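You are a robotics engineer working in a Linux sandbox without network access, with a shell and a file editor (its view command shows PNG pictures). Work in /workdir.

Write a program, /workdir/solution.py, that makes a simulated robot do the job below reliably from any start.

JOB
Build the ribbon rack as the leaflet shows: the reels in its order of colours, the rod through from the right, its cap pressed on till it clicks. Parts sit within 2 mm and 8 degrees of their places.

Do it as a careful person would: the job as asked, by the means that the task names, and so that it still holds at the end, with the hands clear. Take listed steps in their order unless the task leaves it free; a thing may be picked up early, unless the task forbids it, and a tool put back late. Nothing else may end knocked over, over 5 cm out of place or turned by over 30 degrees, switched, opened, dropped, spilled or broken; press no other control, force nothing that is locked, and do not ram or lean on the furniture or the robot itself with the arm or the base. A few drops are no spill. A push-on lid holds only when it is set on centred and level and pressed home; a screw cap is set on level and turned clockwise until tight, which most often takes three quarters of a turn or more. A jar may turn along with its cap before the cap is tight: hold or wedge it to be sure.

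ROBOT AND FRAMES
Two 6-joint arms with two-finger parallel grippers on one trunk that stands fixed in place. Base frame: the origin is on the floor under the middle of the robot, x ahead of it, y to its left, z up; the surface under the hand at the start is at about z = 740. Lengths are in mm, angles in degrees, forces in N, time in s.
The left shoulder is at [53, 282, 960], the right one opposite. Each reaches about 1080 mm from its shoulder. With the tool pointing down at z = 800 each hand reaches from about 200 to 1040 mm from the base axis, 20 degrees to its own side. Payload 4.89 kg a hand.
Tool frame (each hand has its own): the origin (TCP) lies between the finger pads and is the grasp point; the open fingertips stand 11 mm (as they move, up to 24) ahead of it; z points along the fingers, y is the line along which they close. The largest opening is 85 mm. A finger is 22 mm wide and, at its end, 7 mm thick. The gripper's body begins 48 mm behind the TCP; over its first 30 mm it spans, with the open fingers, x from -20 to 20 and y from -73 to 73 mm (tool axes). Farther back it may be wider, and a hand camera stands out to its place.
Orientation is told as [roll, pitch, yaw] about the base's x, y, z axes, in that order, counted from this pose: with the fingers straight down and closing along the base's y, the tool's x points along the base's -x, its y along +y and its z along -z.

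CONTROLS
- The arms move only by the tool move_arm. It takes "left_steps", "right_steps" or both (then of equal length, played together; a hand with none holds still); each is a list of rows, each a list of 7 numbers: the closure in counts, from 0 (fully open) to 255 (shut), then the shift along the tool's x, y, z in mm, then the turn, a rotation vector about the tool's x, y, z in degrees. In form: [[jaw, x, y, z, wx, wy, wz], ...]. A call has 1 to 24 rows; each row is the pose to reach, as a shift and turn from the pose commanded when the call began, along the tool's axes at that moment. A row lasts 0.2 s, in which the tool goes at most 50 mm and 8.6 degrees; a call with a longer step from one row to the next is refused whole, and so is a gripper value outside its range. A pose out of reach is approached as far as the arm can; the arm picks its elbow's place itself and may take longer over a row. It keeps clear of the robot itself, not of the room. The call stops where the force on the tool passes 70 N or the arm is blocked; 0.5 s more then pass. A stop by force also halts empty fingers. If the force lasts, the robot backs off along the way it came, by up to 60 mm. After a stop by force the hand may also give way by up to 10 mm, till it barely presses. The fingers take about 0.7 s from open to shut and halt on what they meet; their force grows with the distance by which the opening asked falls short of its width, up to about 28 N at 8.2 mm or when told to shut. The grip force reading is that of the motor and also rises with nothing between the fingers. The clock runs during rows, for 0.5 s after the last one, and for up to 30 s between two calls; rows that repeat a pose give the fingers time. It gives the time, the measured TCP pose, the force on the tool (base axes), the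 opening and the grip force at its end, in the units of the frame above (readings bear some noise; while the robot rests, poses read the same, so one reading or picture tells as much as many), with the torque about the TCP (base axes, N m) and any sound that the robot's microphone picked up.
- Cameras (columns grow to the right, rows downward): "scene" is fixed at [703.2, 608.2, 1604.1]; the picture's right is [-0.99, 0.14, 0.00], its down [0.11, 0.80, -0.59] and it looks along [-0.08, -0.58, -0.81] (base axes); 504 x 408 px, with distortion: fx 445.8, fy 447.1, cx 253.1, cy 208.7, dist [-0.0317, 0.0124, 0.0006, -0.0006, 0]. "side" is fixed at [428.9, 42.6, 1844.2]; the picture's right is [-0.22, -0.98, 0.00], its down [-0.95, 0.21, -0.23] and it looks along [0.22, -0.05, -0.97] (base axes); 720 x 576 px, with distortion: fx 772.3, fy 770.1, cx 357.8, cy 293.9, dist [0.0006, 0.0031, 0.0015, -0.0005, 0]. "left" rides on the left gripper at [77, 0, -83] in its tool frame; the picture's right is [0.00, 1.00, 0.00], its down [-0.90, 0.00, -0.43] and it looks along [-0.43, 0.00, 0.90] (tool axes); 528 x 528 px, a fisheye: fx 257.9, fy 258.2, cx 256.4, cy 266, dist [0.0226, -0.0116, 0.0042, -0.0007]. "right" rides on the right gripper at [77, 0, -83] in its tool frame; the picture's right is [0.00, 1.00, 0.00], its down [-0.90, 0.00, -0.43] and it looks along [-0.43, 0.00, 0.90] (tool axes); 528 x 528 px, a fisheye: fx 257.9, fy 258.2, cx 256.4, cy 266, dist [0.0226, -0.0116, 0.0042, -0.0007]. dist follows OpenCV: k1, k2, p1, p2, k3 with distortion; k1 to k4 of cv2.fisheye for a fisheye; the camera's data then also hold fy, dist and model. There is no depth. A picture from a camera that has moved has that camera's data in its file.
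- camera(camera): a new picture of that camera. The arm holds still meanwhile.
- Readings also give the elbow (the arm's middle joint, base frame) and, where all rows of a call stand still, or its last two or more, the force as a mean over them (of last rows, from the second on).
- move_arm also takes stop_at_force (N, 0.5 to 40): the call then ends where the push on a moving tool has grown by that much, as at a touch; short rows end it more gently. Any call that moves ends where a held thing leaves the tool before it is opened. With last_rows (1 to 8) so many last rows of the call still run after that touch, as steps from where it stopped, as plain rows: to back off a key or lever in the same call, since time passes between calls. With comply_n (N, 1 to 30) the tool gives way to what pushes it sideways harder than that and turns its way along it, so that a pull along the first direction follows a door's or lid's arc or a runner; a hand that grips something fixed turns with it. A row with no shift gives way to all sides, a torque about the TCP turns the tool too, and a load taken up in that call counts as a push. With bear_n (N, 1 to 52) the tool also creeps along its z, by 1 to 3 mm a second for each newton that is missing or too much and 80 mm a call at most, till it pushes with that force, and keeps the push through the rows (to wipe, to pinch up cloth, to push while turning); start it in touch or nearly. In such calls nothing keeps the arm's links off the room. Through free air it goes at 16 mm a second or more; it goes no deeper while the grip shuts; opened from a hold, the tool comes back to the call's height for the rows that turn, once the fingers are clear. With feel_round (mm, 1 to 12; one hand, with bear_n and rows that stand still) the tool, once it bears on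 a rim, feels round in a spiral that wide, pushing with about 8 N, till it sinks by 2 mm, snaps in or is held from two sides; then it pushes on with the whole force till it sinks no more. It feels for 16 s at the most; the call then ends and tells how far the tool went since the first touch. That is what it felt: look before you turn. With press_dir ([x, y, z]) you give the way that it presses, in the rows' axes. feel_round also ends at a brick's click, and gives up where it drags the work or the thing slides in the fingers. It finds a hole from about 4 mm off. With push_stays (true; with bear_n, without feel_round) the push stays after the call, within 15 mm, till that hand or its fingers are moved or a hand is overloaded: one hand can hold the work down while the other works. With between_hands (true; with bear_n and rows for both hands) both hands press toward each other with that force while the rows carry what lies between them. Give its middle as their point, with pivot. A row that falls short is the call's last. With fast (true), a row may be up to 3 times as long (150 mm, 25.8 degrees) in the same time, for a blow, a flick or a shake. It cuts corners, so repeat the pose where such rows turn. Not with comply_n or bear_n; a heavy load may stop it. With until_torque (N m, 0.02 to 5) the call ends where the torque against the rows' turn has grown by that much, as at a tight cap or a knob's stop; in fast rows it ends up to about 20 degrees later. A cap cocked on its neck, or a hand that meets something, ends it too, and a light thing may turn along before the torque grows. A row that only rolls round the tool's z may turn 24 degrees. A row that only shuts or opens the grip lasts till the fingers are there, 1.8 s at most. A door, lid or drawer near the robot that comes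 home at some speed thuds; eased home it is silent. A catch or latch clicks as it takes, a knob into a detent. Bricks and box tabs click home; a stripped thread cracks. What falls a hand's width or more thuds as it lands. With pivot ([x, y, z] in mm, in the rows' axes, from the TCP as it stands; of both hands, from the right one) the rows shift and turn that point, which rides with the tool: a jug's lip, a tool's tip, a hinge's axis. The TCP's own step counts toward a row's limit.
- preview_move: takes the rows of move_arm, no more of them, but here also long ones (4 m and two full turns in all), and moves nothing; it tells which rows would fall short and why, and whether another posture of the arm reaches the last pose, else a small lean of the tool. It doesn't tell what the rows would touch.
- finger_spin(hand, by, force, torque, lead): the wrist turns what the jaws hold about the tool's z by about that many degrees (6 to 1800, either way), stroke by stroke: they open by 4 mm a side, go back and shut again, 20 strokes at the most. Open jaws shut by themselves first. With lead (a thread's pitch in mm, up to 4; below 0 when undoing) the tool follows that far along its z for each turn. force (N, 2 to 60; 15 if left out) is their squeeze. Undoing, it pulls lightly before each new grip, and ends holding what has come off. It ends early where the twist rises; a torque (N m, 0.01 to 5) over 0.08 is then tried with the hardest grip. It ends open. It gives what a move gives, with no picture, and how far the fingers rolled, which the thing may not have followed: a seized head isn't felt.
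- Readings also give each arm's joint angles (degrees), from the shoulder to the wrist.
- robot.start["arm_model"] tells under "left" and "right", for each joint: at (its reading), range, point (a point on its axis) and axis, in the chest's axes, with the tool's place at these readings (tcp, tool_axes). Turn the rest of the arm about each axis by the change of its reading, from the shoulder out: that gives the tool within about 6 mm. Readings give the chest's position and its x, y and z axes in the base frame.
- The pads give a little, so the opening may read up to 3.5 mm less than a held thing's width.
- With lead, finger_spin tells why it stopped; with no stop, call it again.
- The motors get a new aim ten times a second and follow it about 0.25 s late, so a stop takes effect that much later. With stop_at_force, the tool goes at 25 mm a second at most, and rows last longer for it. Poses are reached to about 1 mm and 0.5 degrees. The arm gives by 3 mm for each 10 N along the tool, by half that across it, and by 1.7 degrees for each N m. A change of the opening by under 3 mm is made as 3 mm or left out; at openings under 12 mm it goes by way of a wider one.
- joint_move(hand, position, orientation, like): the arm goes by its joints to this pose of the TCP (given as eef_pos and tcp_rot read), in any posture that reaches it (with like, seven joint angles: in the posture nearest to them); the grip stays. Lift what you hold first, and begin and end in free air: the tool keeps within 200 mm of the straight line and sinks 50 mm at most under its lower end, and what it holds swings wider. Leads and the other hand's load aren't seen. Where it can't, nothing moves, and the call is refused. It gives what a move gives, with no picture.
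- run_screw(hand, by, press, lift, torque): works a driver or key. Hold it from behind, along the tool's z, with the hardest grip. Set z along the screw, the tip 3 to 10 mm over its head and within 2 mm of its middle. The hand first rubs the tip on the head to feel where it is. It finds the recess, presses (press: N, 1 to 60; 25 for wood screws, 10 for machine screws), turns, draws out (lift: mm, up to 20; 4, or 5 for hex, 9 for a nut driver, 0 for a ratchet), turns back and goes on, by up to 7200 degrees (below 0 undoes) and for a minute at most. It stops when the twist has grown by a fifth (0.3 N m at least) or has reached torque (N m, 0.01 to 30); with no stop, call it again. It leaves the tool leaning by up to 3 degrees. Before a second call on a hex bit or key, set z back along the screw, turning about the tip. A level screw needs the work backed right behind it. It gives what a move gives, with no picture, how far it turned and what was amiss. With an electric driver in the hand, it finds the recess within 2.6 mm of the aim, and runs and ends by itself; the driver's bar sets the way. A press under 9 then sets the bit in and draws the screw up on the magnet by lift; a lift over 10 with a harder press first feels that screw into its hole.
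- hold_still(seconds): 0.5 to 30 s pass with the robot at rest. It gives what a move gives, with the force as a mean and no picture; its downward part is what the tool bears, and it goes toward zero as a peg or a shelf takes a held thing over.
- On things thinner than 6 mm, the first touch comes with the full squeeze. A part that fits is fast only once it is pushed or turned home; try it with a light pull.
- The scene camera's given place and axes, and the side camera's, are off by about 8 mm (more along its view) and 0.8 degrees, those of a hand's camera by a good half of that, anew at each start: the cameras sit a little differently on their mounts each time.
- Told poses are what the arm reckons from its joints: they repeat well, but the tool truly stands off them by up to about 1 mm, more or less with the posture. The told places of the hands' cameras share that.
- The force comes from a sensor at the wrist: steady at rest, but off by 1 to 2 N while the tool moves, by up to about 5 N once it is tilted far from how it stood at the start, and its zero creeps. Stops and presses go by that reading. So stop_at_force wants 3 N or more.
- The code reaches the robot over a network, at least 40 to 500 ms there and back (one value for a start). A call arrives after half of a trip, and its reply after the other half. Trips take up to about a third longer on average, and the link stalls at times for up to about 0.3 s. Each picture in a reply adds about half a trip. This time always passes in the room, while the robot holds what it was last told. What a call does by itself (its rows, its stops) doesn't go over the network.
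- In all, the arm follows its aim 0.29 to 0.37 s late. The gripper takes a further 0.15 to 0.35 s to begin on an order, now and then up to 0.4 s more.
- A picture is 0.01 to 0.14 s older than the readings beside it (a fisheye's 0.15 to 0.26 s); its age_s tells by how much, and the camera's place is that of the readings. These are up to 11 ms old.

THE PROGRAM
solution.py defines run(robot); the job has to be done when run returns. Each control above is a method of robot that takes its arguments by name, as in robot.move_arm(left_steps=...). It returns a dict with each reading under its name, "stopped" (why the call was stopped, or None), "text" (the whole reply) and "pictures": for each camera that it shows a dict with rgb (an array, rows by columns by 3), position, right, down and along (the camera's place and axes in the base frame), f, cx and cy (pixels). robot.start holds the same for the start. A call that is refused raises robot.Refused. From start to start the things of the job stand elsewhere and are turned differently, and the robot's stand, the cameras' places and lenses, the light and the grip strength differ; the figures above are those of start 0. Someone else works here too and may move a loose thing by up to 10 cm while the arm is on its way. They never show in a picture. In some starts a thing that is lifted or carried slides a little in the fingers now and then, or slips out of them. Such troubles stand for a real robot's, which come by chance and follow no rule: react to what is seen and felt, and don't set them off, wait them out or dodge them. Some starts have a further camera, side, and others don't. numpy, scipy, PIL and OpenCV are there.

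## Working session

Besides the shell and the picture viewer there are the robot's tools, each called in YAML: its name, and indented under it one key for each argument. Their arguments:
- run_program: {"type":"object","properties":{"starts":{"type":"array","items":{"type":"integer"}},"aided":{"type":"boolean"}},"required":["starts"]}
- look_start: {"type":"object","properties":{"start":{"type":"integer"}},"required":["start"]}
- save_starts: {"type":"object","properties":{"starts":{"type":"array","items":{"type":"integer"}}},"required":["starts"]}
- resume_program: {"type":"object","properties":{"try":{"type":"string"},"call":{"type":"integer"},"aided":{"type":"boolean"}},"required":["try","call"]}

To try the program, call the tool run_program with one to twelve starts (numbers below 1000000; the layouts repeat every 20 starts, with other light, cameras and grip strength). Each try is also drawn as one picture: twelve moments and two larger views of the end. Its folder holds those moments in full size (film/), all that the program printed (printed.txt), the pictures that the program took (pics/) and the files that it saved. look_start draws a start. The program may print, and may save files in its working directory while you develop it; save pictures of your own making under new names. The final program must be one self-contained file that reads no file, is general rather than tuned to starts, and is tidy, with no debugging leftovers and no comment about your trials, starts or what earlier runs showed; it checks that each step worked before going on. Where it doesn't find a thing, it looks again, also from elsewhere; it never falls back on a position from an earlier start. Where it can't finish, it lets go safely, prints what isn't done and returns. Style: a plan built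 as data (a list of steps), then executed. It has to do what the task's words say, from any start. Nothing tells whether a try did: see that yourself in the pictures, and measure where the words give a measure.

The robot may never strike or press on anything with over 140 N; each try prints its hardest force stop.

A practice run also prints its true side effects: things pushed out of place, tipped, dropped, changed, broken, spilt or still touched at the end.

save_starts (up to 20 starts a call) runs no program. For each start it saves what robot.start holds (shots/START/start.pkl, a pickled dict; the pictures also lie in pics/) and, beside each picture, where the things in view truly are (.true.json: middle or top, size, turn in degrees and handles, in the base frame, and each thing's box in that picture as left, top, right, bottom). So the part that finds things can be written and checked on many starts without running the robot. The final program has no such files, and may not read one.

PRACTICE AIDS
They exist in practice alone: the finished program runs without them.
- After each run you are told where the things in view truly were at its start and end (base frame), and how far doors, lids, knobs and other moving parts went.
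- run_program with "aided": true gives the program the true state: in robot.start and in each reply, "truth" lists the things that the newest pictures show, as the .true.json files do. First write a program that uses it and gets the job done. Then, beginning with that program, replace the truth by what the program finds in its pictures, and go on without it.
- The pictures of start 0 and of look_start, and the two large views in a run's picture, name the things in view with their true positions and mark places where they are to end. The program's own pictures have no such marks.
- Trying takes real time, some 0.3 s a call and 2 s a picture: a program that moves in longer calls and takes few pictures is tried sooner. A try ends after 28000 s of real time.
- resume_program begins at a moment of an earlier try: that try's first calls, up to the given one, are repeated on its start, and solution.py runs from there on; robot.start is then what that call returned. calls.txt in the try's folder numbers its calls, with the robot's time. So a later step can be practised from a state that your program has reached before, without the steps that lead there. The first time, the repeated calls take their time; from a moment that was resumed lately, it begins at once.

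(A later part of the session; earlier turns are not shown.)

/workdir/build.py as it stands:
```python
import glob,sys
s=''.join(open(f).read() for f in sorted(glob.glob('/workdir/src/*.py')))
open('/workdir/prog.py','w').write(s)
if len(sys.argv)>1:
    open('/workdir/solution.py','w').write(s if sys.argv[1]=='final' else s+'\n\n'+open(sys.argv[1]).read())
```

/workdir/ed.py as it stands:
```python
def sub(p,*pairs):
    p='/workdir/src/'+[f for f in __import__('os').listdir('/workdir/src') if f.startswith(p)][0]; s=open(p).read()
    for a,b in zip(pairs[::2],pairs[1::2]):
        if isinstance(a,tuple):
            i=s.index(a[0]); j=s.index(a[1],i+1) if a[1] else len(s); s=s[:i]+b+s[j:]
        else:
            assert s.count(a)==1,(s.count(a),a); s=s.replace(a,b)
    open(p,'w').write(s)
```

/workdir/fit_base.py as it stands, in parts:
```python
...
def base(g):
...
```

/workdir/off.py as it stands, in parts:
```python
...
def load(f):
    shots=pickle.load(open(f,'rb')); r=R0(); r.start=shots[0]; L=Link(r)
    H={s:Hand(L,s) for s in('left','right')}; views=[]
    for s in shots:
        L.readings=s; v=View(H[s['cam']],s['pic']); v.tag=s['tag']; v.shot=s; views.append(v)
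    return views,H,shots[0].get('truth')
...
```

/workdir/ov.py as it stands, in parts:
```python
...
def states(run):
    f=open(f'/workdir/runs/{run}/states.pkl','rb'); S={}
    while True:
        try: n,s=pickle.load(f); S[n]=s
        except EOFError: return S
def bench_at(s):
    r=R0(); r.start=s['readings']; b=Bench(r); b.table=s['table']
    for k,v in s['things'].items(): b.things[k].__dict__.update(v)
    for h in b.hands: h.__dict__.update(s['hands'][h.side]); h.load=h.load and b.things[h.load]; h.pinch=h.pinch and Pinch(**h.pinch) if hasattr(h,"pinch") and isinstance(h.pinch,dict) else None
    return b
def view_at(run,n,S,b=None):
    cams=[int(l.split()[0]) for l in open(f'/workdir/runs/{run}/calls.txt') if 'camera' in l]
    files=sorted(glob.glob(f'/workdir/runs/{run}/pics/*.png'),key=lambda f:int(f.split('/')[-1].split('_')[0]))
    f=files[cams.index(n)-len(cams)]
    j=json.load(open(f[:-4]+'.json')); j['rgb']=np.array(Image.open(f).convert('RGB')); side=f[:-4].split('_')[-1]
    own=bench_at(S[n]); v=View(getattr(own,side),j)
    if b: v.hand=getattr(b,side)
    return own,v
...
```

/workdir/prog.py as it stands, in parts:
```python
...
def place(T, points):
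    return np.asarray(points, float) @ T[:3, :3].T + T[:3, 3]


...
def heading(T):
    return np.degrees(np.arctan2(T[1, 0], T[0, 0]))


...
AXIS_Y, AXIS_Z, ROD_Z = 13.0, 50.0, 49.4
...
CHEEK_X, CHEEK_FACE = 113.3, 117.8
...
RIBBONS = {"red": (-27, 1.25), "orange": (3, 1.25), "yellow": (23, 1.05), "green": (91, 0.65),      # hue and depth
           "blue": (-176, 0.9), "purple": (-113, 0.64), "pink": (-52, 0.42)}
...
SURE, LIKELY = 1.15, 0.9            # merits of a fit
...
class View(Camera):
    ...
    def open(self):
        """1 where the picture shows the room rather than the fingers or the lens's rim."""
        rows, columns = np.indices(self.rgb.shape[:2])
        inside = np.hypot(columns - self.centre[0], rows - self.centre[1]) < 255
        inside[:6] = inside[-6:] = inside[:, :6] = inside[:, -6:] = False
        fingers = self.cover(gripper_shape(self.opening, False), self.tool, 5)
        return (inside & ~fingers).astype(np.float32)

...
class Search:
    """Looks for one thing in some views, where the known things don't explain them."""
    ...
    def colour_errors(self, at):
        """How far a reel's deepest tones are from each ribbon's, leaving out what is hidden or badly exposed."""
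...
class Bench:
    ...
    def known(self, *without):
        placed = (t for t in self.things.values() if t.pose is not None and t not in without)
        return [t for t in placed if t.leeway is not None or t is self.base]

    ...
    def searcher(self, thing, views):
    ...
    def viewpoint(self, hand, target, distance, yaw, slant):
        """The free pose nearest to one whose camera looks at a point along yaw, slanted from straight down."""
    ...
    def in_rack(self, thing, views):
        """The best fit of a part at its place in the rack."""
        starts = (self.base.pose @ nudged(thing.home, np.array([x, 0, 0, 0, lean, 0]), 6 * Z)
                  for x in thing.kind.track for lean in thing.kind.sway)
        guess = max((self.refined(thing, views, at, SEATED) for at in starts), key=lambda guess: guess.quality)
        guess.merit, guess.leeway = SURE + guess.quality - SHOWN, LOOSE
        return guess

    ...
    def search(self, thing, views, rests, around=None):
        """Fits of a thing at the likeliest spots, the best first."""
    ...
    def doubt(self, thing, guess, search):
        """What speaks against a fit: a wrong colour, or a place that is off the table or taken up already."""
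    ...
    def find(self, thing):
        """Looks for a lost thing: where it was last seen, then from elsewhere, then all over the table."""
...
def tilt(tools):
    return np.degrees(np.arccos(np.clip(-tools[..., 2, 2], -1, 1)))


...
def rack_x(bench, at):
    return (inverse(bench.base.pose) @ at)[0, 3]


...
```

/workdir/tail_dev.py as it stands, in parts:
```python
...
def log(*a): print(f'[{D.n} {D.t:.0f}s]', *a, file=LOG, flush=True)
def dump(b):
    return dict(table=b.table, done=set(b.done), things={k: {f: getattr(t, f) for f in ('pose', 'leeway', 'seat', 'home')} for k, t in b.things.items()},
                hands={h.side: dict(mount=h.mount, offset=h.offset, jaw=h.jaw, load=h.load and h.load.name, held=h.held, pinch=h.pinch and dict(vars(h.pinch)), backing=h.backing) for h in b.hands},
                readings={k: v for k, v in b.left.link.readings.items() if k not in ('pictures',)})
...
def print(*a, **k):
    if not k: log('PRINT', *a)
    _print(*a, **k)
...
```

```bash
cd /workdir && awk '/STEP the check before the rod/{f=1} f' runs/031_start130/log.txt | cut -c1-170 | grep -v "fingers\|sight base\|in_rack" | head -90
```

```text
[267 657s] STEP the check before the rod cpu 78
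[281 697s] PRINT the check before the rod: the reels are not in the leaflet's order
[283 702s] STEP red reel cpu 83
[283 702s]   grip orange reel w54+18 left c6.0 t41/49 s3
[286 728s]   sight orange reel m0.65 q0.45 n9 moved[ 0.1 -1.1  4.1] 3.0deg cpu0.1 
[286 728s] PRINT red reel: the orange reel is not where it was
[290 738s]   search orange reel 1 views rests 1.47[732.  60. 790.] 1.38[737.  93. 791.] 1.38[737.  93. 791.]
[292 745s]   search orange reel 2 views rests 1.60[733.  62. 790.] 1.24[737.  93. 790.] 1.23[737.  93. 791.]
[292 745s]   search orange reel 2 views free 1.60[733.  62. 790.] 1.25[737.  93. 791.] 1.25[737.  93. 791.]
[292 745s]   find orange reel True 
[292 745s] STEP red reel cpu 109
[292 745s]   grip red reel w54+18 left c0.9 t8/7 s0
[295 765s]   sight red reel m1.08 q0.90 n52 moved[-0.1  0.   1.4] 1.6deg cpu0.2 
[297 769s]   sight red reel m0.65 q0.54 n22 moved[-0.1  1.8 -0.6] 2.9deg cpu0.2 
[297 769s] PRINT red reel: the red reel is not where it was
[301 778s]   search red reel 1 views rests 1.45[737.  93. 790.] 1.25[733.  62. 792.] -18.36[733.  61. 783.]
[303 784s]   search red reel 2 views rests 1.52[737.  93. 790.] 1.30[733.  61. 789.] 1.30[733.  61. 789.]
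[303 784s]   search red reel 2 views free 1.52[737.  93. 790.] 0.57[733.  60. 787.] 0.41[733.  60. 787.]
[303 784s]   find red reel True 
[303 784s] STEP red reel cpu 117
[307 797s] STEP orange reel cpu 118
[311 805s] STEP the check before the rod cpu 119
[324 838s] PRINT the check before the rod: the reels are not in the leaflet's order
[326 844s] STEP red reel cpu 124
[326 844s]   grip orange reel w54+18 left c6.2 t52/38 s2
[329 871s]   sight orange reel m1.25 q0.93 n52 moved[-0.7 -0.6  0.8] 1.0deg cpu0.2 
[331 875s]   sight orange reel m1.04 q0.80 n44 moved[-0.1  0.8 -1. ] 1.7deg cpu0.1 
[335 885s]   held orange reel m1.90 q0.91 n83 moved[-0.2  0.4 -0.5] 0.6deg cpu0.1  w 52.8
[339 892s]   sight orange reel m2.20 q0.90 n90 moved[-0.1  0.5  1. ] 0.0deg cpu0.1 
[339 892s]   grip red reel w54+18 left c0.9 t4/4 s0
[342 903s]   sight red reel m1.02 q0.74 n43 moved[ 0.  -0.1  1.7] 1.4deg cpu0.2 
[344 907s]   sight red reel m0.90 q0.67 n33 moved[ 0.2 -0.3 -0. ] 1.0deg cpu0.2 
[344 907s] PRINT red reel: the red reel is not where it was
[348 916s]   search red reel 1 views rests 1.39[732.  62. 793.] 1.32[733.  61. 788.] 0.94[736.  91. 790.]
[350 923s]   search red reel 2 views rests 1.34[732.  61. 792.] 1.34[733.  61. 791.] 0.92[736.  91. 790.]
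[350 923s]   search red reel 2 views free 1.34[733.  61. 791.] 1.32[732.  61. 791.] 0.92[736.  91. 790.]
[350 923s]   find red reel True 
[350 923s] STEP red reel cpu 150
[350 923s]   grip red reel w54+18 left c1.1 t16/4 s0
[352 934s]   sight red reel m1.04 q0.79 n45 moved[ 0.1 -0.2  0.1] 1.1deg cpu0.2 
[354 938s]   sight red reel m0.87 q0.68 n36 moved[-0.3 -0.5  0.4] 1.9deg cpu0.2 
[354 938s] PRINT red reel: the red reel is not where it was
[358 948s]   search red reel 1 views rests 1.41[733.  62. 792.] 1.41[733.  62. 791.] 0.84[736.  93. 790.]
[360 954s]   search red reel 2 views rests 1.35[733.  62. 792.] 1.35[733.  62. 792.] 0.84[736.  90. 791.]
[360 954s]   search red reel 2 views free 1.34[733.  62. 792.] 1.34[733.  62. 792.] 0.84[736.  90. 791.]
[360 954s]   find red reel True 
[360 954s] STEP red reel cpu 158
[360 954s]   grip red reel w54+18 left c1.2 t17/7 s0
[363 970s]   sight red reel m1.17 q0.92 n54 moved[-0.9  0.1 -0.6] 2.0deg cpu0.2 
[365 974s]   sight red reel m1.03 q0.81 n42 moved[-0.1 -0.4 -0.5] 1.4deg cpu0.2 
[368 980s]   held red reel m1.51 q0.85 n76 moved[ 0.3 -0.4  0.7] 0.4deg cpu0.1  w 52.8
[373 991s] STEP orange reel cpu 161
[373 991s]   grip orange reel w54+18 left c6.2 t60/30 s0
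[376 1006s]   sight orange reel m2.28 q0.97 n64 moved[ 1.  -0.5 -0.1] 0.0deg cpu0.1 
[378 1010s]   sight orange reel m2.17 q1.00 n66 moved[ 0.4 -0.1 -0.1] 0.0deg cpu0.1 
[381 1019s]   held orange reel m1.58 q0.93 n54 moved[ 0.3 -1.4 -0.1] 2.0deg cpu0.1  w 52.8
[383 1021s]   held orange reel m1.62 q0.93 n54 moved[0.1 0.2 0.2] 1.1deg cpu0.1  w 52.8
[388 1033s] STEP the check before the rod cpu 166
[401 1068s] STEP rod cpu 172
[401 1068s]   grip rod w8+18 right c1.7 t0/0 s88
[403 1077s]   sight rod m1.83 q0.81 n85 moved[-0.7 -1.8 -0. ] 0.3deg cpu0.2 
[405 1081s]   sight rod m1.59 q0.69 n61 moved[ 0.2 -0.1  0.1] 0.1deg cpu0.1 
[413 1099s]   held rod m1.19 q0.69 n155 moved[0.1 0.9 0.1] 0.2deg cpu0.5  w 7.6
[436 1155s] STEP cap cpu 181
[436 1155s]   grip cap w22+18 left c6.6 t52/37 s0
[439 1171s]   sight cap m2.06 q0.94 n46 moved[ 0.5 -0.3  0. ] 0.0deg cpu0.1 
[441 1175s]   sight cap m1.53 q0.72 n26 moved[-0.6  0.8  0.5] 0.0deg cpu0.1 
[448 1197s]   held cap m1.82 q0.95 n21 moved[-0.3  0.2  0.8] 0.1deg cpu0.1  w 21.6
[459 1228s]   ! stopped in row 7 (left hand): the force on the tool changed by as much as w [] ('left', array([743.5, 151.6, 803.7]), array([0.3, 1.8, 0.2]))
[460 1229s]   !  [] ('left', array([744.2, 153.5, 803.7]), array([0.1, 1. , 0.5])) ('right', array([ 706.8, -147.4,  803.3]), array([0.1, 0.5, 0. ]))
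[461 1231s]   !  [] ('left', array([744. , 152.4, 803.7]), array([0.3, 1.4, 0.4])) ('right', array([ 707.2, -146.3,  803.2]), array([ 0.1, -0.1,  0.4]))
[462 1232s]   !  [] ('left', array([743.6, 151.7, 803.7]), array([0.6, 1. , 0.7])) ('right', array([ 707.6, -145.2,  803.2]), array([ 0. ,  0.3, -0.1]))
[463 1233s]   !  [] ('left', array([743.6, 151.7, 803.7]), array([0.3, 1.2, 0.4])) ('right', array([ 707.6, -145.2,  803.2]), array([-0.2,  0.2,  0.1]))
[464 1235s]   !  [] ('left', array([743.4, 151.6, 803.7]), array([0.8, 3.8, 0.4])) ('right', array([ 708. , -145.1,  803.3]), array([ 0. , -2.3,  0.1]))
[465 1236s]   !  [] ('left', array([743.7, 151.6, 803.8]), array([1.4, 6.6, 0.6])) ('right', array([ 707.8, -144.9,  803.3]), array([-0.3, -5.6,  0.3]))
[466 1237s]   !  [] ('left', array([743.7, 151.6, 803.8]), array([1.3, 6.6, 0.5])) ('right', array([ 707.8, -144.9,  803.3]), array([ 0. , -5.2,  0.5]))
[467 1239s]   !  [] ('left', array([744.1, 151.3, 803.8]), array([1.4, 9.2, 0.5])) ('right', array([ 707.8, -144.8,  803.3]), array([-0.9, -8.3,  0.9]))
[468 1240s]   !  ['heard: snap'] ('left', array([743.5, 150.8, 804.2]), array([ 1.2, 10.3,  1.1])) ('right', array([ 707.9, -144.7,  803.4]), array([ -1.5, -10.1,   1.7])
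[469 1241s]   !  [] ('left', array([743.9, 158.1, 804.1]), array([0.5, 0.5, 0.4])) ('right', array([ 706.3, -151.6,  803.3]), array([0.1, 0.3, 0.4]))
[477 1264s] STEP ruler cpu 187
[477 1264s]   grip ruler w18+18 left c2.4 t0/5 s5
[479 1274s]   sight ruler m2.34 q1.00 n144 moved[ 0.6 -0.1 -0.2] 0.1deg cpu0.1 
[481 1278s]   sight ruler m2.28 q1.00 n120 moved[-0.2 -0.4  0.2] 0.0deg cpu0.1 
[484 1283s]   held ruler m1.58 q0.99 n97 moved[ 0.3 -0.1  0.4] 0.2deg cpu0.1  w 18.0
[489 1292s] STEP centring rod and reels cpu 191
[572 1518s] PRINT the rack is built
[572 1518s] END cpu 201 rss 272
```

```bash
cd /workdir && awk '/STEP centring/{f=1} f' runs/031_start130/log.txt | cut -c1-150 | grep -v "sight base" | head -70; for r in 206 207 129; do awk '/STEP centring/{f=1} f' runs/031_start$r/log.txt | grep -c "fingers"; done; grep -h "no viewpoint" runs/031*/log.txt
```

```text
[489 1292s] STEP centring rod and reels cpu 191
[493 1302s]   in_rack cap 2 q0.96 n54 [-1.5 -0.1  0. ]
[493 1302s]   in_rack red reel 2 q0.96 n127 [-0.7 -0.  -0.1]
[493 1302s]   in_rack orange reel 2 q0.78 n100 [ 0.6  0.  -0. ]
[496 1314s]   fingers left 19 -> 21.6
[498 1318s]   fingers left 32 -> 31.6
[503 1330s]   in_rack cap 2 q0.93 n51 [ 0.3 -0.6 -0.1]
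[503 1330s]   in_rack red reel 2 q0.97 n128 [-0.5 -0.  -0.1]
[503 1330s]   in_rack orange reel 2 q0.87 n111 [ 0.8 -0.1 -0.2]
[507 1339s]   in_rack yellow reel 2 q0.82 n94 [-1.7 -0.2  0.1]
[507 1339s]   in_rack green reel 2 q0.89 n124 [-0.9  0.   0.2]
[507 1339s]   in_rack blue reel 2 q0.90 n110 [-1.8  0.   0.2]
[512 1359s]   fingers right 51 -> 53.6
[514 1362s]   fingers right 64 -> 64.4
[521 1385s]   fingers left 51 -> 53.2
[523 1388s]   fingers left 64 -> 64.4
[528 1400s]   in_rack yellow reel 2 q0.75 n88 [ 2.4 -0.1 -0.1]
[528 1400s]   in_rack green reel 2 q0.88 n123 [-0.7  0.1  0.2]
[528 1400s]   in_rack blue reel 2 q0.93 n114 [-0.5 -0.   0. ]
[531 1412s]   fingers left 51 -> 52.8
[533 1415s]   fingers left 64 -> 64.4
[538 1426s]   in_rack yellow reel 2 q0.80 n96 [ 0.9 -0.2 -0.1]
[538 1426s]   in_rack green reel 2 q0.89 n125 [-0.5  0.1  0.1]
[538 1426s]   in_rack blue reel 2 q0.93 n113 [-0.2 -0.   0.1]
[543 1442s]   in_rack purple reel 2 q0.83 n107 [-1.3 -0.2  0. ]
[543 1442s]   in_rack pink reel 2 q0.85 n109 [-1.3 -0.2  0.1]
[546 1453s]   fingers right 51 -> 53.2
[548 1457s]   fingers right 64 -> 64.0
[552 1466s]   fingers right 51 -> 53.2
[554 1470s]   fingers right 64 -> 64.4
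[559 1481s]   in_rack purple reel 2 q0.93 n118 [ 1.2 -0.1 -0.1]
[559 1481s]   in_rack pink reel 2 q0.85 n109 [-0.4 -0.1 -0. ]
[562 1493s]   fingers right 51 -> 52.8
[564 1496s]   fingers right 64 -> 64.4
[569 1508s]   in_rack purple reel 2 q0.95 n121 [ 0.5 -0.1  0.1]
[569 1508s]   in_rack pink reel 2 q0.88 n113 [-0.5 -0.1  0.1]
[572 1518s] PRINT the rack is built
[572 1518s] END cpu 201 rss 272
2
4
6
```

```bash
cd /workdir && grep -H "  sight " runs/0{13,15,16,18,19,25,31}*/log.txt | python3 -c "
import sys,re
for l in sys.stdin:
    m=re.search(r'runs/(\S+)/log.txt:\[(\d+).*sight (.*?) m(\S+) q(\S+) n(\d+) moved(\[.*?\]) (\S+)deg cpu\S+ ?(.*)',l)
    if not m: continue
    me,q,n=float(m[4]),float(m[5]),int(m[6])
    if not(me>0.9 or (q>0.52 and n>60)): print(m[1][:3]+m[1][9:],m[2],m[3],me,q,n,m[9].strip(), '<<<' if n*(1-0.45/max(q,.01))>8 else '')
" | awk '{print}' | grep -v " base " | head -70
```

```text
01382 192 green reel -0.49 0.0 0 err[-50.3 -47.9   0.4] 
01691 251 pink reel -0.48 0.0 0 err[-48.7 -57.5  -0.1] 
01695 89 right cheek 0.04 0.08 8 err[ 4.  1. 35.] 
01695 257 green reel -0.09 0.24 24 err[ 5.1 74.4  0.3] 
019116 202 divider 5 -0.42 0.0 0 err[-414.9   51.8    7.3] 
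019116 221 divider 5 0.7 0.2 15 err[-456.7  -58.5  -18. ] 
019116 279 divider 5 -0.36 0.07 5 err[-504.3  -85.   -18.9] 
025120 67 right cheek 0.31 0.0 0 err[0.3 0.1 0.5] 
025120 75 right cheek 0.3 0.0 0 err[0.6 0.2 0.4] 
025120 199 divider 2 0.65 0.2 11 err[ 37.2   3.5 -17.2] 
025120 256 divider 2 0.65 0.2 11 err[ 38.    6.5 -17.2] 
025122 150 divider 1 -0.43 0.02 2 err[ 17.  -31.4   0.1] 
025122 168 divider 1 0.87 0.33 30 err[ 3.6 -7.2  9.1] 
025123 304 yellow reel 0.45 0.45 9 err[-1.8 -0.6  0.6] 
025123 314 yellow reel 0.79 0.62 15 err[-1.1 -1.   0.4] 
025124 220 divider 3 -0.34 0.08 7 err[60. 35.  9.] 
025124 264 divider 3 0.9 0.37 34 err[-8.7 -5.   9. ] 
025124 284 divider 3 0.85 0.36 32 err[-2.1 -3.9  9.1] 
025124 648 cap 0.8 0.44 15  
025124 658 cap 0.78 0.56 19  
025125 167 divider 4 0.46 0.18 16 err[16.6 29.3 28.1] 
025126 269 blue reel 0.48 0.14 14 err[-3.6 51.  -0.1] 
025127 152 divider 3 0.12 0.16 15 err[-8.1 25.9 22.1] 
025127 436 rod 0.05 0.33 33  
025128 134 divider 2 0.73 0.41 25 err[-3.4  4.1  0. ] 
025128 168 divider 2 0.77 0.52 25 err[-3.9  4.2 -0.9] 
031130 286 orange reel 0.65 0.45 9  
031130 297 red reel 0.65 0.54 22  
031130 344 red reel 0.9 0.67 33  <<<
031130 354 red reel 0.87 0.68 36  <<<
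031207 291 green reel -0.12 0.23 23  
```

```bash
cd /workdir && export OMP_NUM_THREADS=1 OPENBLAS_NUM_THREADS=1 && cat src/40*.py && cat > t_view.py <<'E'
from ov import *
import re
for run in sys.argv[1:]:
    S=states(run); L=open(f'runs/{run}/log.txt').read()
    a=int(re.search(r'\[(\d+) \d+s\] STEP rod',L)[1]); z=int(re.search(r'\[(\d+) \d+s\] STEP cap',L)[1]); last=None
    for n in range(a,z):
        b=bench_at(S[n])
        if not b.right.load: continue
        x=round(rack_x(b,b.right.tool))
        if x==last: continue
        last=x; out=[]
        mouth=place(b.base.pose,(CHEEK_FACE+30,AXIS_Y,AXIS_Z)); ahead=heading(b.base.pose)+90
        for args in [(mouth,220,ahead-40,20),(mouth,220,ahead-15,62),(place(b.base.pose,(-50,0,30)),240,ahead-10,45)]:
            try: t=b.viewpoint(b.left,*args); out.append((t[:3,3].round(),round(float(tilt(t)))))
            except Setback: out.append(None)
        print(run,n,x,out)
E
python3 t_view.py 031_start207
```

```text
# --------------------------------------------------------------------------
# Arms
# --------------------------------------------------------------------------
DOWN = np.diag([-1.0, 1.0, -1.0])
MIRROR = np.diag([1.0, -1.0, 1.0, 1.0])
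FOOT = np.array([60.0, -420.0, 960.0])          # of the right arm; the left one is its mirror image
UPPER_ARM, FOREARM, WRIST_SIDE, WRIST_LINK, HAND_LENGTH = 425.0, 392.0, 134.0, 100.0, 242.0
LINK_RADIUS = 62.0
STAND_CORNER = np.array([150.0, 805.0])         # x and z of the front edge of the robot's own stand
BOWL = np.array([-Z] + [(*(r * p), -np.sqrt(1 - r * r)) for r in (0.6, 0.95) for p in arc(1, step=45)])
SHUT = 255


class Link:
    """The robot's controls and its newest readings."""

    def __init__(self, robot):
        self.robot, self.readings = robot, dict(robot.start)
        self.clicked = False

    def call(self, control, **arguments):
        try:
            reply = getattr(self.robot, control)(**arguments)
        except self.robot.Refused as refusal:
            raise Setback(f"the robot refused a call: {refusal}") from None
        self.readings.update(reply)
        self.clicked |= bool(re.search("heard.*(click|snap)", reply["text"]))
        return reply


@dataclass
class Posture:
    roll: float                     # the last joint's angle
    strain: float                   # grows toward the limits of reach; 1 at the limit
    joints: np.ndarray              # points along the forearm and the wrist


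def wrist_axes(at, z):
    """For the right arm: the wrist's middle, the arm's sideways axis and the wrist link's direction."""
    wrist = at - HAND_LENGTH * z
    x, y, _ = wrist - FOOT
    swing = np.arctan2(y, x) - np.arcsin(min(1.0, WRIST_SIDE / np.hypot(x, y)))
    side = np.array([-np.sin(swing), np.cos(swing), 0])
    return wrist, side, unit(np.cross(z, side))


def spaced(start, goals, mm):
    """The way through some poses in steps that suit a row."""
    path = []
    for goal in goals:
        distance, angle = gap(start, goal)
        count = int(max(distance / mm, angle / 6.8, 0.001) + 0.9999)
        path += [between(start, goal, (i + 1) / count) for i in range(count)]
        start = goal
    return path


class Hand:
    def __init__(self, link, side):
        self.link, self.side = link, side
        self.mount, self.offset = pose(), np.zeros(3)
        self.jaw = 0
        self.load = None            # the thing in the fingers
        self.held = None            # its pose in the tool's frame
        self.pinch = None           # how it is held
        self.backing = False        # it stands behind the rod's knob

    def reading(self, name):
        return self.link.readings[f"{self.side}_{name}"]

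    @property
    def tool(self):
        axes = Rotation.from_euler("xyz", self.reading("tcp_rot"), degrees=True).as_matrix() @ DOWN
        return pose(self.reading("eef_pos") + self.offset, axes)

    @property
    def width(self):
        return self.reading("width")

    @property
    def busy(self):
        return self.backing or self.load is not None

    @property
    def shape(self):
        return gripper_shape(round(85 * (1 - self.jaw / SHUT) if self.load is None else self.width))

    def sided(self, tool):
        """Turns a pose of the right hand into this hand's, and back."""
        return MIRROR @ tool @ MIRROR if self.side == "left" else tool

    def posture(self, tool):
        tool = self.sided(tool)
        x, z = tool[:3, 0], tool[:3, 2]
        wrist, side, link = wrist_axes(tool[:3, 3], z)
        end = wrist - WRIST_LINK * link - WRIST_SIDE * side
        span = min(norm(end - FOOT), UPPER_ARM + FOREARM)
        along = (UPPER_ARM ** 2 - FOREARM ** 2 + span ** 2) / (2 * span)
        toward = unit(end - FOOT)
        elbow = FOOT + along * toward + np.sqrt(max(UPPER_ARM ** 2 - along ** 2, 0)) * np.cross(toward, side)
        roll = np.degrees(np.arctan2(np.cross(x, link) @ z, -link @ x))
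        joints = np.array([wrist + 50 * z, wrist, wrist - WRIST_LINK * link, end, (2 * end + elbow) / 3])
        off_the_stand = max(1, (joints[:, ::2] - STAND_CORNER).max(1).min())
        strain = max(abs(roll) / 168, (norm(end - FOOT) - 400) / 400, 265 / span, z @ side / 0.96, z @ side / -0.8,
                     260 / norm((wrist - FOOT)[:2]), (LINK_RADIUS + 15) / off_the_stand)
        return Posture(roll, strain, joints * self.sided(pose((1, 1, 1)))[:3, 3])

    def sweep(self, start, goal):
        """Poses on the straight way between two, turning as the wrist can."""
        first, last = self.posture(start).roll, self.posture(goal).roll
        start, goal = self.sided(start), self.sided(goal)
        distance, angle = gap(start, goal)
        path = []
        for share in np.linspace(0, 1, int(max(distance / 14, abs(last - first) / 2.1, angle / 2.1)) + 2):
            at, z = (start[:3, k] + share * (goal[:3, k] - start[:3, k]) for k in (3, 2))
            z = unit(z)
            x = rotation(z * (first + share * (last - first))) @ -wrist_axes(at, z)[2]
            path.append(self.sided(pose(at, np.array([x, np.cross(z, x), z]).T)))

    def rows(self, path):
        """As many of the path's first poses as one call takes."""
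        back = inverse(self.tool)
        steps = itertools.takewhile(lambda step: gap(step, pose())[1] < 120, (back @ p for p in path[:24]))
        return [[self.jaw, *map(float, step[:3, 3]), *map(float, rotation_vector(step))] for step in steps]

    def move(self, *goals, mm=45, guard=None):
        """Goes straight through some poses. Tells whether a touch or a jam ended that early."""
        path = [*goals, goals[-1], goals[-1]]
        options = {"stop_at_force": guard} if guard else {}
        for _ in range(20):
            path = spaced(self.tool, path, mm)
            rows = self.rows(path)
            stopped = self.link.call("move_arm", **{f"{self.side}_steps": rows}, **options)["stopped"]
            if self.load:
                self.load.pose = self.tool @ self.held
            self.check_load()
            path = path[len(rows):]
            if stopped or len(path) < 2:
                return bool(stopped)
        return True

    def check_load(self):
        thing = self.load
        if thing and self.width < max(self.pinch.width - 4.5, 2):
            self.load = thing.leeway = None
            raise Setback(f"the {thing.name} has left the {self.side} hand")

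    def set_jaw(self, opening):
        self.jaw = int(np.clip(SHUT * (1 - opening / 85), 0, SHUT))

    def fingers(self, opening):
        self.set_jaw(opening)
        self.link.call("move_arm", **{f"{self.side}_steps": [[self.jaw, 0, 0, 0, 0, 0, 0]] * 2})

    def look(self):
        view = View(self, self.link.call("camera", camera=self.side)["pictures"][self.side])
        self.check_load()
        return view


031_start207 372 42 [(array([ 713., -140.,  914.]), 7), (array([ 652., -126.,  891.]), 37), (array([667.,  61., 904.]), 20)]
031_start207 373 326 [(array([ 713., -140.,  914.]), 7), (array([ 652., -126.,  891.]), 37), (array([667.,  61., 904.]), 20)]
031_start207 379 327 [(array([ 712., -140.,  914.]), 7), (array([ 652., -127.,  891.]), 37), (array([667.,  61., 904.]), 20)]
031_start207 380 326 [(array([ 712., -140.,  914.]), 7), (array([ 652., -127.,  891.]), 37), (array([667.,  61., 904.]), 20)]
031_start207 382 299 [(array([ 692., -121.,  908.]), 20), (array([ 652., -127.,  891.]), 37), (array([667.,  61., 904.]), 20)]
031_start207 384 249 [(array([ 693., -122.,  956.]), 7), (array([ 660., -109.,  891.]), 37), (array([668.,  61., 903.]), 20)]
031_start207 386 199 [(array([639., -72., 918.]), 35), (array([ 610., -112.,  914.]), 37), (array([668.,  61., 903.]), 20)]
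031_start207 387 198 [(array([639., -72., 918.]), 35), (array([ 610., -113.,  914.]), 37), (array([668.,  61., 904.]), 20)]
031_start207 388 148 [None, (array([ 604., -143.,  914.]), 37), (array([668.,  61., 904.]), 20)]
```

```bash
cd /workdir && export OMP_NUM_THREADS=1 OPENBLAS_NUM_THREADS=1 && python3 - <<'E'
from ed import sub
sub('50','(0, 12, -12, 25, 40), (0, 50)):','(0, 12, -12, 25, 40), (0, 50, 110)):',
'''        for guess in guesses:
            guess.merit -= self.doubt(thing, guess, search)
        if thing.home is not None:
            guesses.append(self.in_rack(thing, views))
''','''        if thing.home is not None:
            guesses.append(self.in_rack(thing, views))
        for guess in guesses:
            guess.merit -= self.doubt(thing, guess, search)
''','errors[thing.paint] - 22) / 15','errors[thing.paint] - 28) / 15')
sub('30','return self.merit > LIKELY or (self.quality > 0.52 and self.support > 60)','return self.merit > LIKELY or self.quality > np.interp(self.support, (20, 30, 60), (1, 0.65, 0.52))')
E
python3 build.py; awk 'length>120' prog.py; python3 t_view.py 031_start207 031_start206 031_start129 031_start130 | grep -c None;  python3 t_view.py 031_start207 | tail -1
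cat > t_doubt.py <<'E'
from ov import *
import re
for run in sys.argv[1:]:
    S=states(run); L=open(f'runs/{run}/log.txt').read(); W={}
    cams=[int(l.split()[0]) for l in open(f'runs/{run}/calls.txt') if 'camera' in l]
    for n,name in re.findall(r'\[(\d+) \d+s\]   in_rack (.*?) 2 q',L):
        n=int(n); b,v=view_at(run,n,S); _,v0=view_at(run,cams[cams.index(n)-1],S); t=b.things[name]
        g=b.in_rack(t,[v0,v]); W.setdefault(name,[]).append(round(float(b.doubt(t,g,b.searcher(t,[v0,v]))),2))
    print(run,{k:max(v) for k,v in W.items()})
E
python3 t_doubt.py 031_start207 031_start206
```

```text
0
031_start207 388 148 [(array([635., -68., 985.]), 20), (array([ 604., -143.,  914.]), 37), (array([668.,  61., 904.]), 20)]
031_start207 {'divider 3': 0.0, 'left cheek': 0.0, 'divider 1': 0.0, 'divider 2': 0.0, 'divider 4': 0.0, 'right cheek': 0.0, 'divider 5': 0.0, 'divider 6': 0.0, 'pink reel': 0.0, 'red reel': 0.0, 'orange reel': 0.0, 'yellow reel': 0.0, 'green reel': 0.0, 'blue reel': 0.0, 'purple reel': 0.0, 'rod': 0.0, 'cap': 0.0}
031_start206 {'left cheek': 0.0, 'divider 1': 0.0, 'divider 2': 0.0, 'divider 3': 0.0, 'divider 4': 0.0, 'right cheek': 0.0, 'divider 5': 0.0, 'divider 6': 0.0, 'pink reel': 0.46, 'red reel': 0.0, 'orange reel': 0.0, 'yellow reel': 0.0, 'green reel': 0.0, 'blue reel': 0.0, 'purple reel': 0.0, 'rod': 0.0, 'cap': 0.0}
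```

```bash
cd /workdir && export OMP_NUM_THREADS=1 OPENBLAS_NUM_THREADS=1 && cat > t_doubt2.py <<'E'
from ov import *
import re,os
runs=sorted(os.path.basename(r) for r in glob.glob('runs/0*') if re.match('0(13|15|16|18|19|25|31)',os.path.basename(r)) and not re.search('31_start1',r))[int(sys.argv[1])::2]
R=[]
for run in runs:
    try: S=states(run); L=open(f'runs/{run}/log.txt').read()
    except Exception: continue
    cams=[int(l.split()[0]) for l in open(f'runs/{run}/calls.txt') if 'camera' in l]
    for n,name in re.findall(r'\[(\d+) \d+s\]   in_rack (\w+ reel) 2 q0.[789]',L):
        n=int(n)
        try: b,v=view_at(run,n,S); _,v0=view_at(run,cams[cams.index(n)-1],S)
        except Exception: continue
        t=b.things[name]; s=Search(t,[],[]); s.views=[v0,v]; s.others=[(k.shape,k.pose) for k in b.known(t)]
        e=s.colour_errors(t.pose); own=e.pop(t.paint); R.append((run,n,t.paint,own,min(e.values()),min(e,key=e.get)))
pickle.dump(R,open(f'v/doubt{sys.argv[1]}.pkl','wb'))
E
python3 t_doubt2.py 0 & python3 t_doubt2.py 1; wait; python3 - <<'E'
import pickle,numpy as np
R=pickle.load(open('/workdir/v/doubt0.pkl','rb'))+pickle.load(open('/workdir/v/doubt1.pkl','rb'))
print(len(R))
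for r in sorted(R,key=lambda r:r[4]-r[3])[:8]: print(r[:3],round(r[3]),round(r[4]),r[5])
for r in sorted(R,key=lambda r:-r[3])[:5]: print(r[:3],round(r[3]),round(r[4]),r[5])
for c in 'red orange yellow green blue purple pink'.split(): print(c,np.percentile([r[4]-r[3] for r in R if r[2]==c],[0,5,50]).round())
E
```

```text
Traceback (most recent call last):
  File "/workdir/t_doubt2.py", line 8, in <module>
    cams=[int(l.split()[0]) for l in open(f'runs/{run}/calls.txt') if 'camera' in l]
                                     ~~~~^^^^^^^^^^^^^^^^^^^^^^^^^
FileNotFoundError: [Errno 2] No such file or directory: 'runs/015_start90/calls.txt'
Traceback (most recent call last):
  File "/workdir/t_doubt2.py", line 8, in <module>
    cams=[int(l.split()[0]) for l in open(f'runs/{run}/calls.txt') if 'camera' in l]
                                     ~~~~^^^^^^^^^^^^^^^^^^^^^^^^^
FileNotFoundError: [Errno 2] No such file or directory: 'runs/015_start91/calls.txt'
Traceback (most recent call last):
  File "<stdin>", line 2, in <module>
FileNotFoundError: [Errno 2] No such file or directory: '/workdir/v/doubt0.pkl'
```

```bash
cd /workdir && export OMP_NUM_THREADS=1 OPENBLAS_NUM_THREADS=1 && sed -i "s/    try: S=states(run); L=/    try: open(f'runs\/{run}\/calls.txt'); S=states(run); L=/" t_doubt2.py
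python3 t_doubt2.py 0 & python3 t_doubt2.py 1; wait; cat > t_doubt3.py <<'E'
import pickle,numpy as np
R=pickle.load(open('/workdir/v/doubt0.pkl','rb'))+pickle.load(open('/workdir/v/doubt1.pkl','rb'))
print(len(R))
for r in sorted(R,key=lambda r:r[4]-r[3])[:8]: print(r[:3],round(r[3]),round(r[4]),r[5])
for r in sorted(R,key=lambda r:-r[3])[:5]: print(r[:3],round(r[3]),round(r[4]),r[5])
for c in 'red orange yellow green blue purple pink'.split(): print(c,np.percentile([r[4]-r[3] for r in R if r[2]==c],[0,5,50]).round())
E
python3 t_doubt3.py
```

```text
709
('031_start206', 306, 'pink') 33 33 red
('031_start206', 421, 'pink') 34 35 red
('031_start206', 291, 'pink') 35 35 red
('013_start82', 407, 'yellow') 10 14 orange
('013_start82', 428, 'yellow') 13 18 orange
('019_start117', 491, 'yellow') 13 19 orange
('013_start82', 261, 'yellow') 10 15 orange
('013_start85', 422, 'yellow') 12 18 orange
('015_start92', 409, 'blue') 42 66 purple
('031_start206', 291, 'pink') 35 35 red
('013_start85', 280, 'blue') 35 69 purple
('031_start206', 421, 'pink') 34 35 red
('031_start206', 306, 'pink') 33 33 red
red [ 7. 22. 24.]
orange [ 6.  7. 15.]
yellow [ 4.  6. 10.]
green [57. 62. 65.]
blue [23. 58. 63.]
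purple [51. 55. 58.]
pink [ 0.  9. 24.]
```

```bash
cd /workdir && export OMP_NUM_THREADS=1 OPENBLAS_NUM_THREADS=1 && python3 - <<'E'
from ed import sub
sub('50',('        errors = search.colour_errors(guess','\n    def find('),'''        errors = search.colour_errors(guess.pose) if thing.paint in RIBBONS else {thing.paint: 0}
        colour = max(0, errors[thing.paint] - 32) / 15 + max(0, errors[thing.paint] - min(errors.values()) - 2) / 10
        return outside / 10 + max(0, sunk - 2) / 4 + max(0, overlap - 3) / 4 + colour
''')
import json
json.dump({"drops":{"cheek":[1,18],"divider":[1,18],"reel":[1,26],"rod":[1,22],"cap":[1,45],"ruler":[1,18]},
 "139":{"swap":[["red","orange"]]}},open('cfg.json','w'))
E
python3 build.py tail_dev.py; awk 'length>120' prog.py
```

```text
(no output)
```

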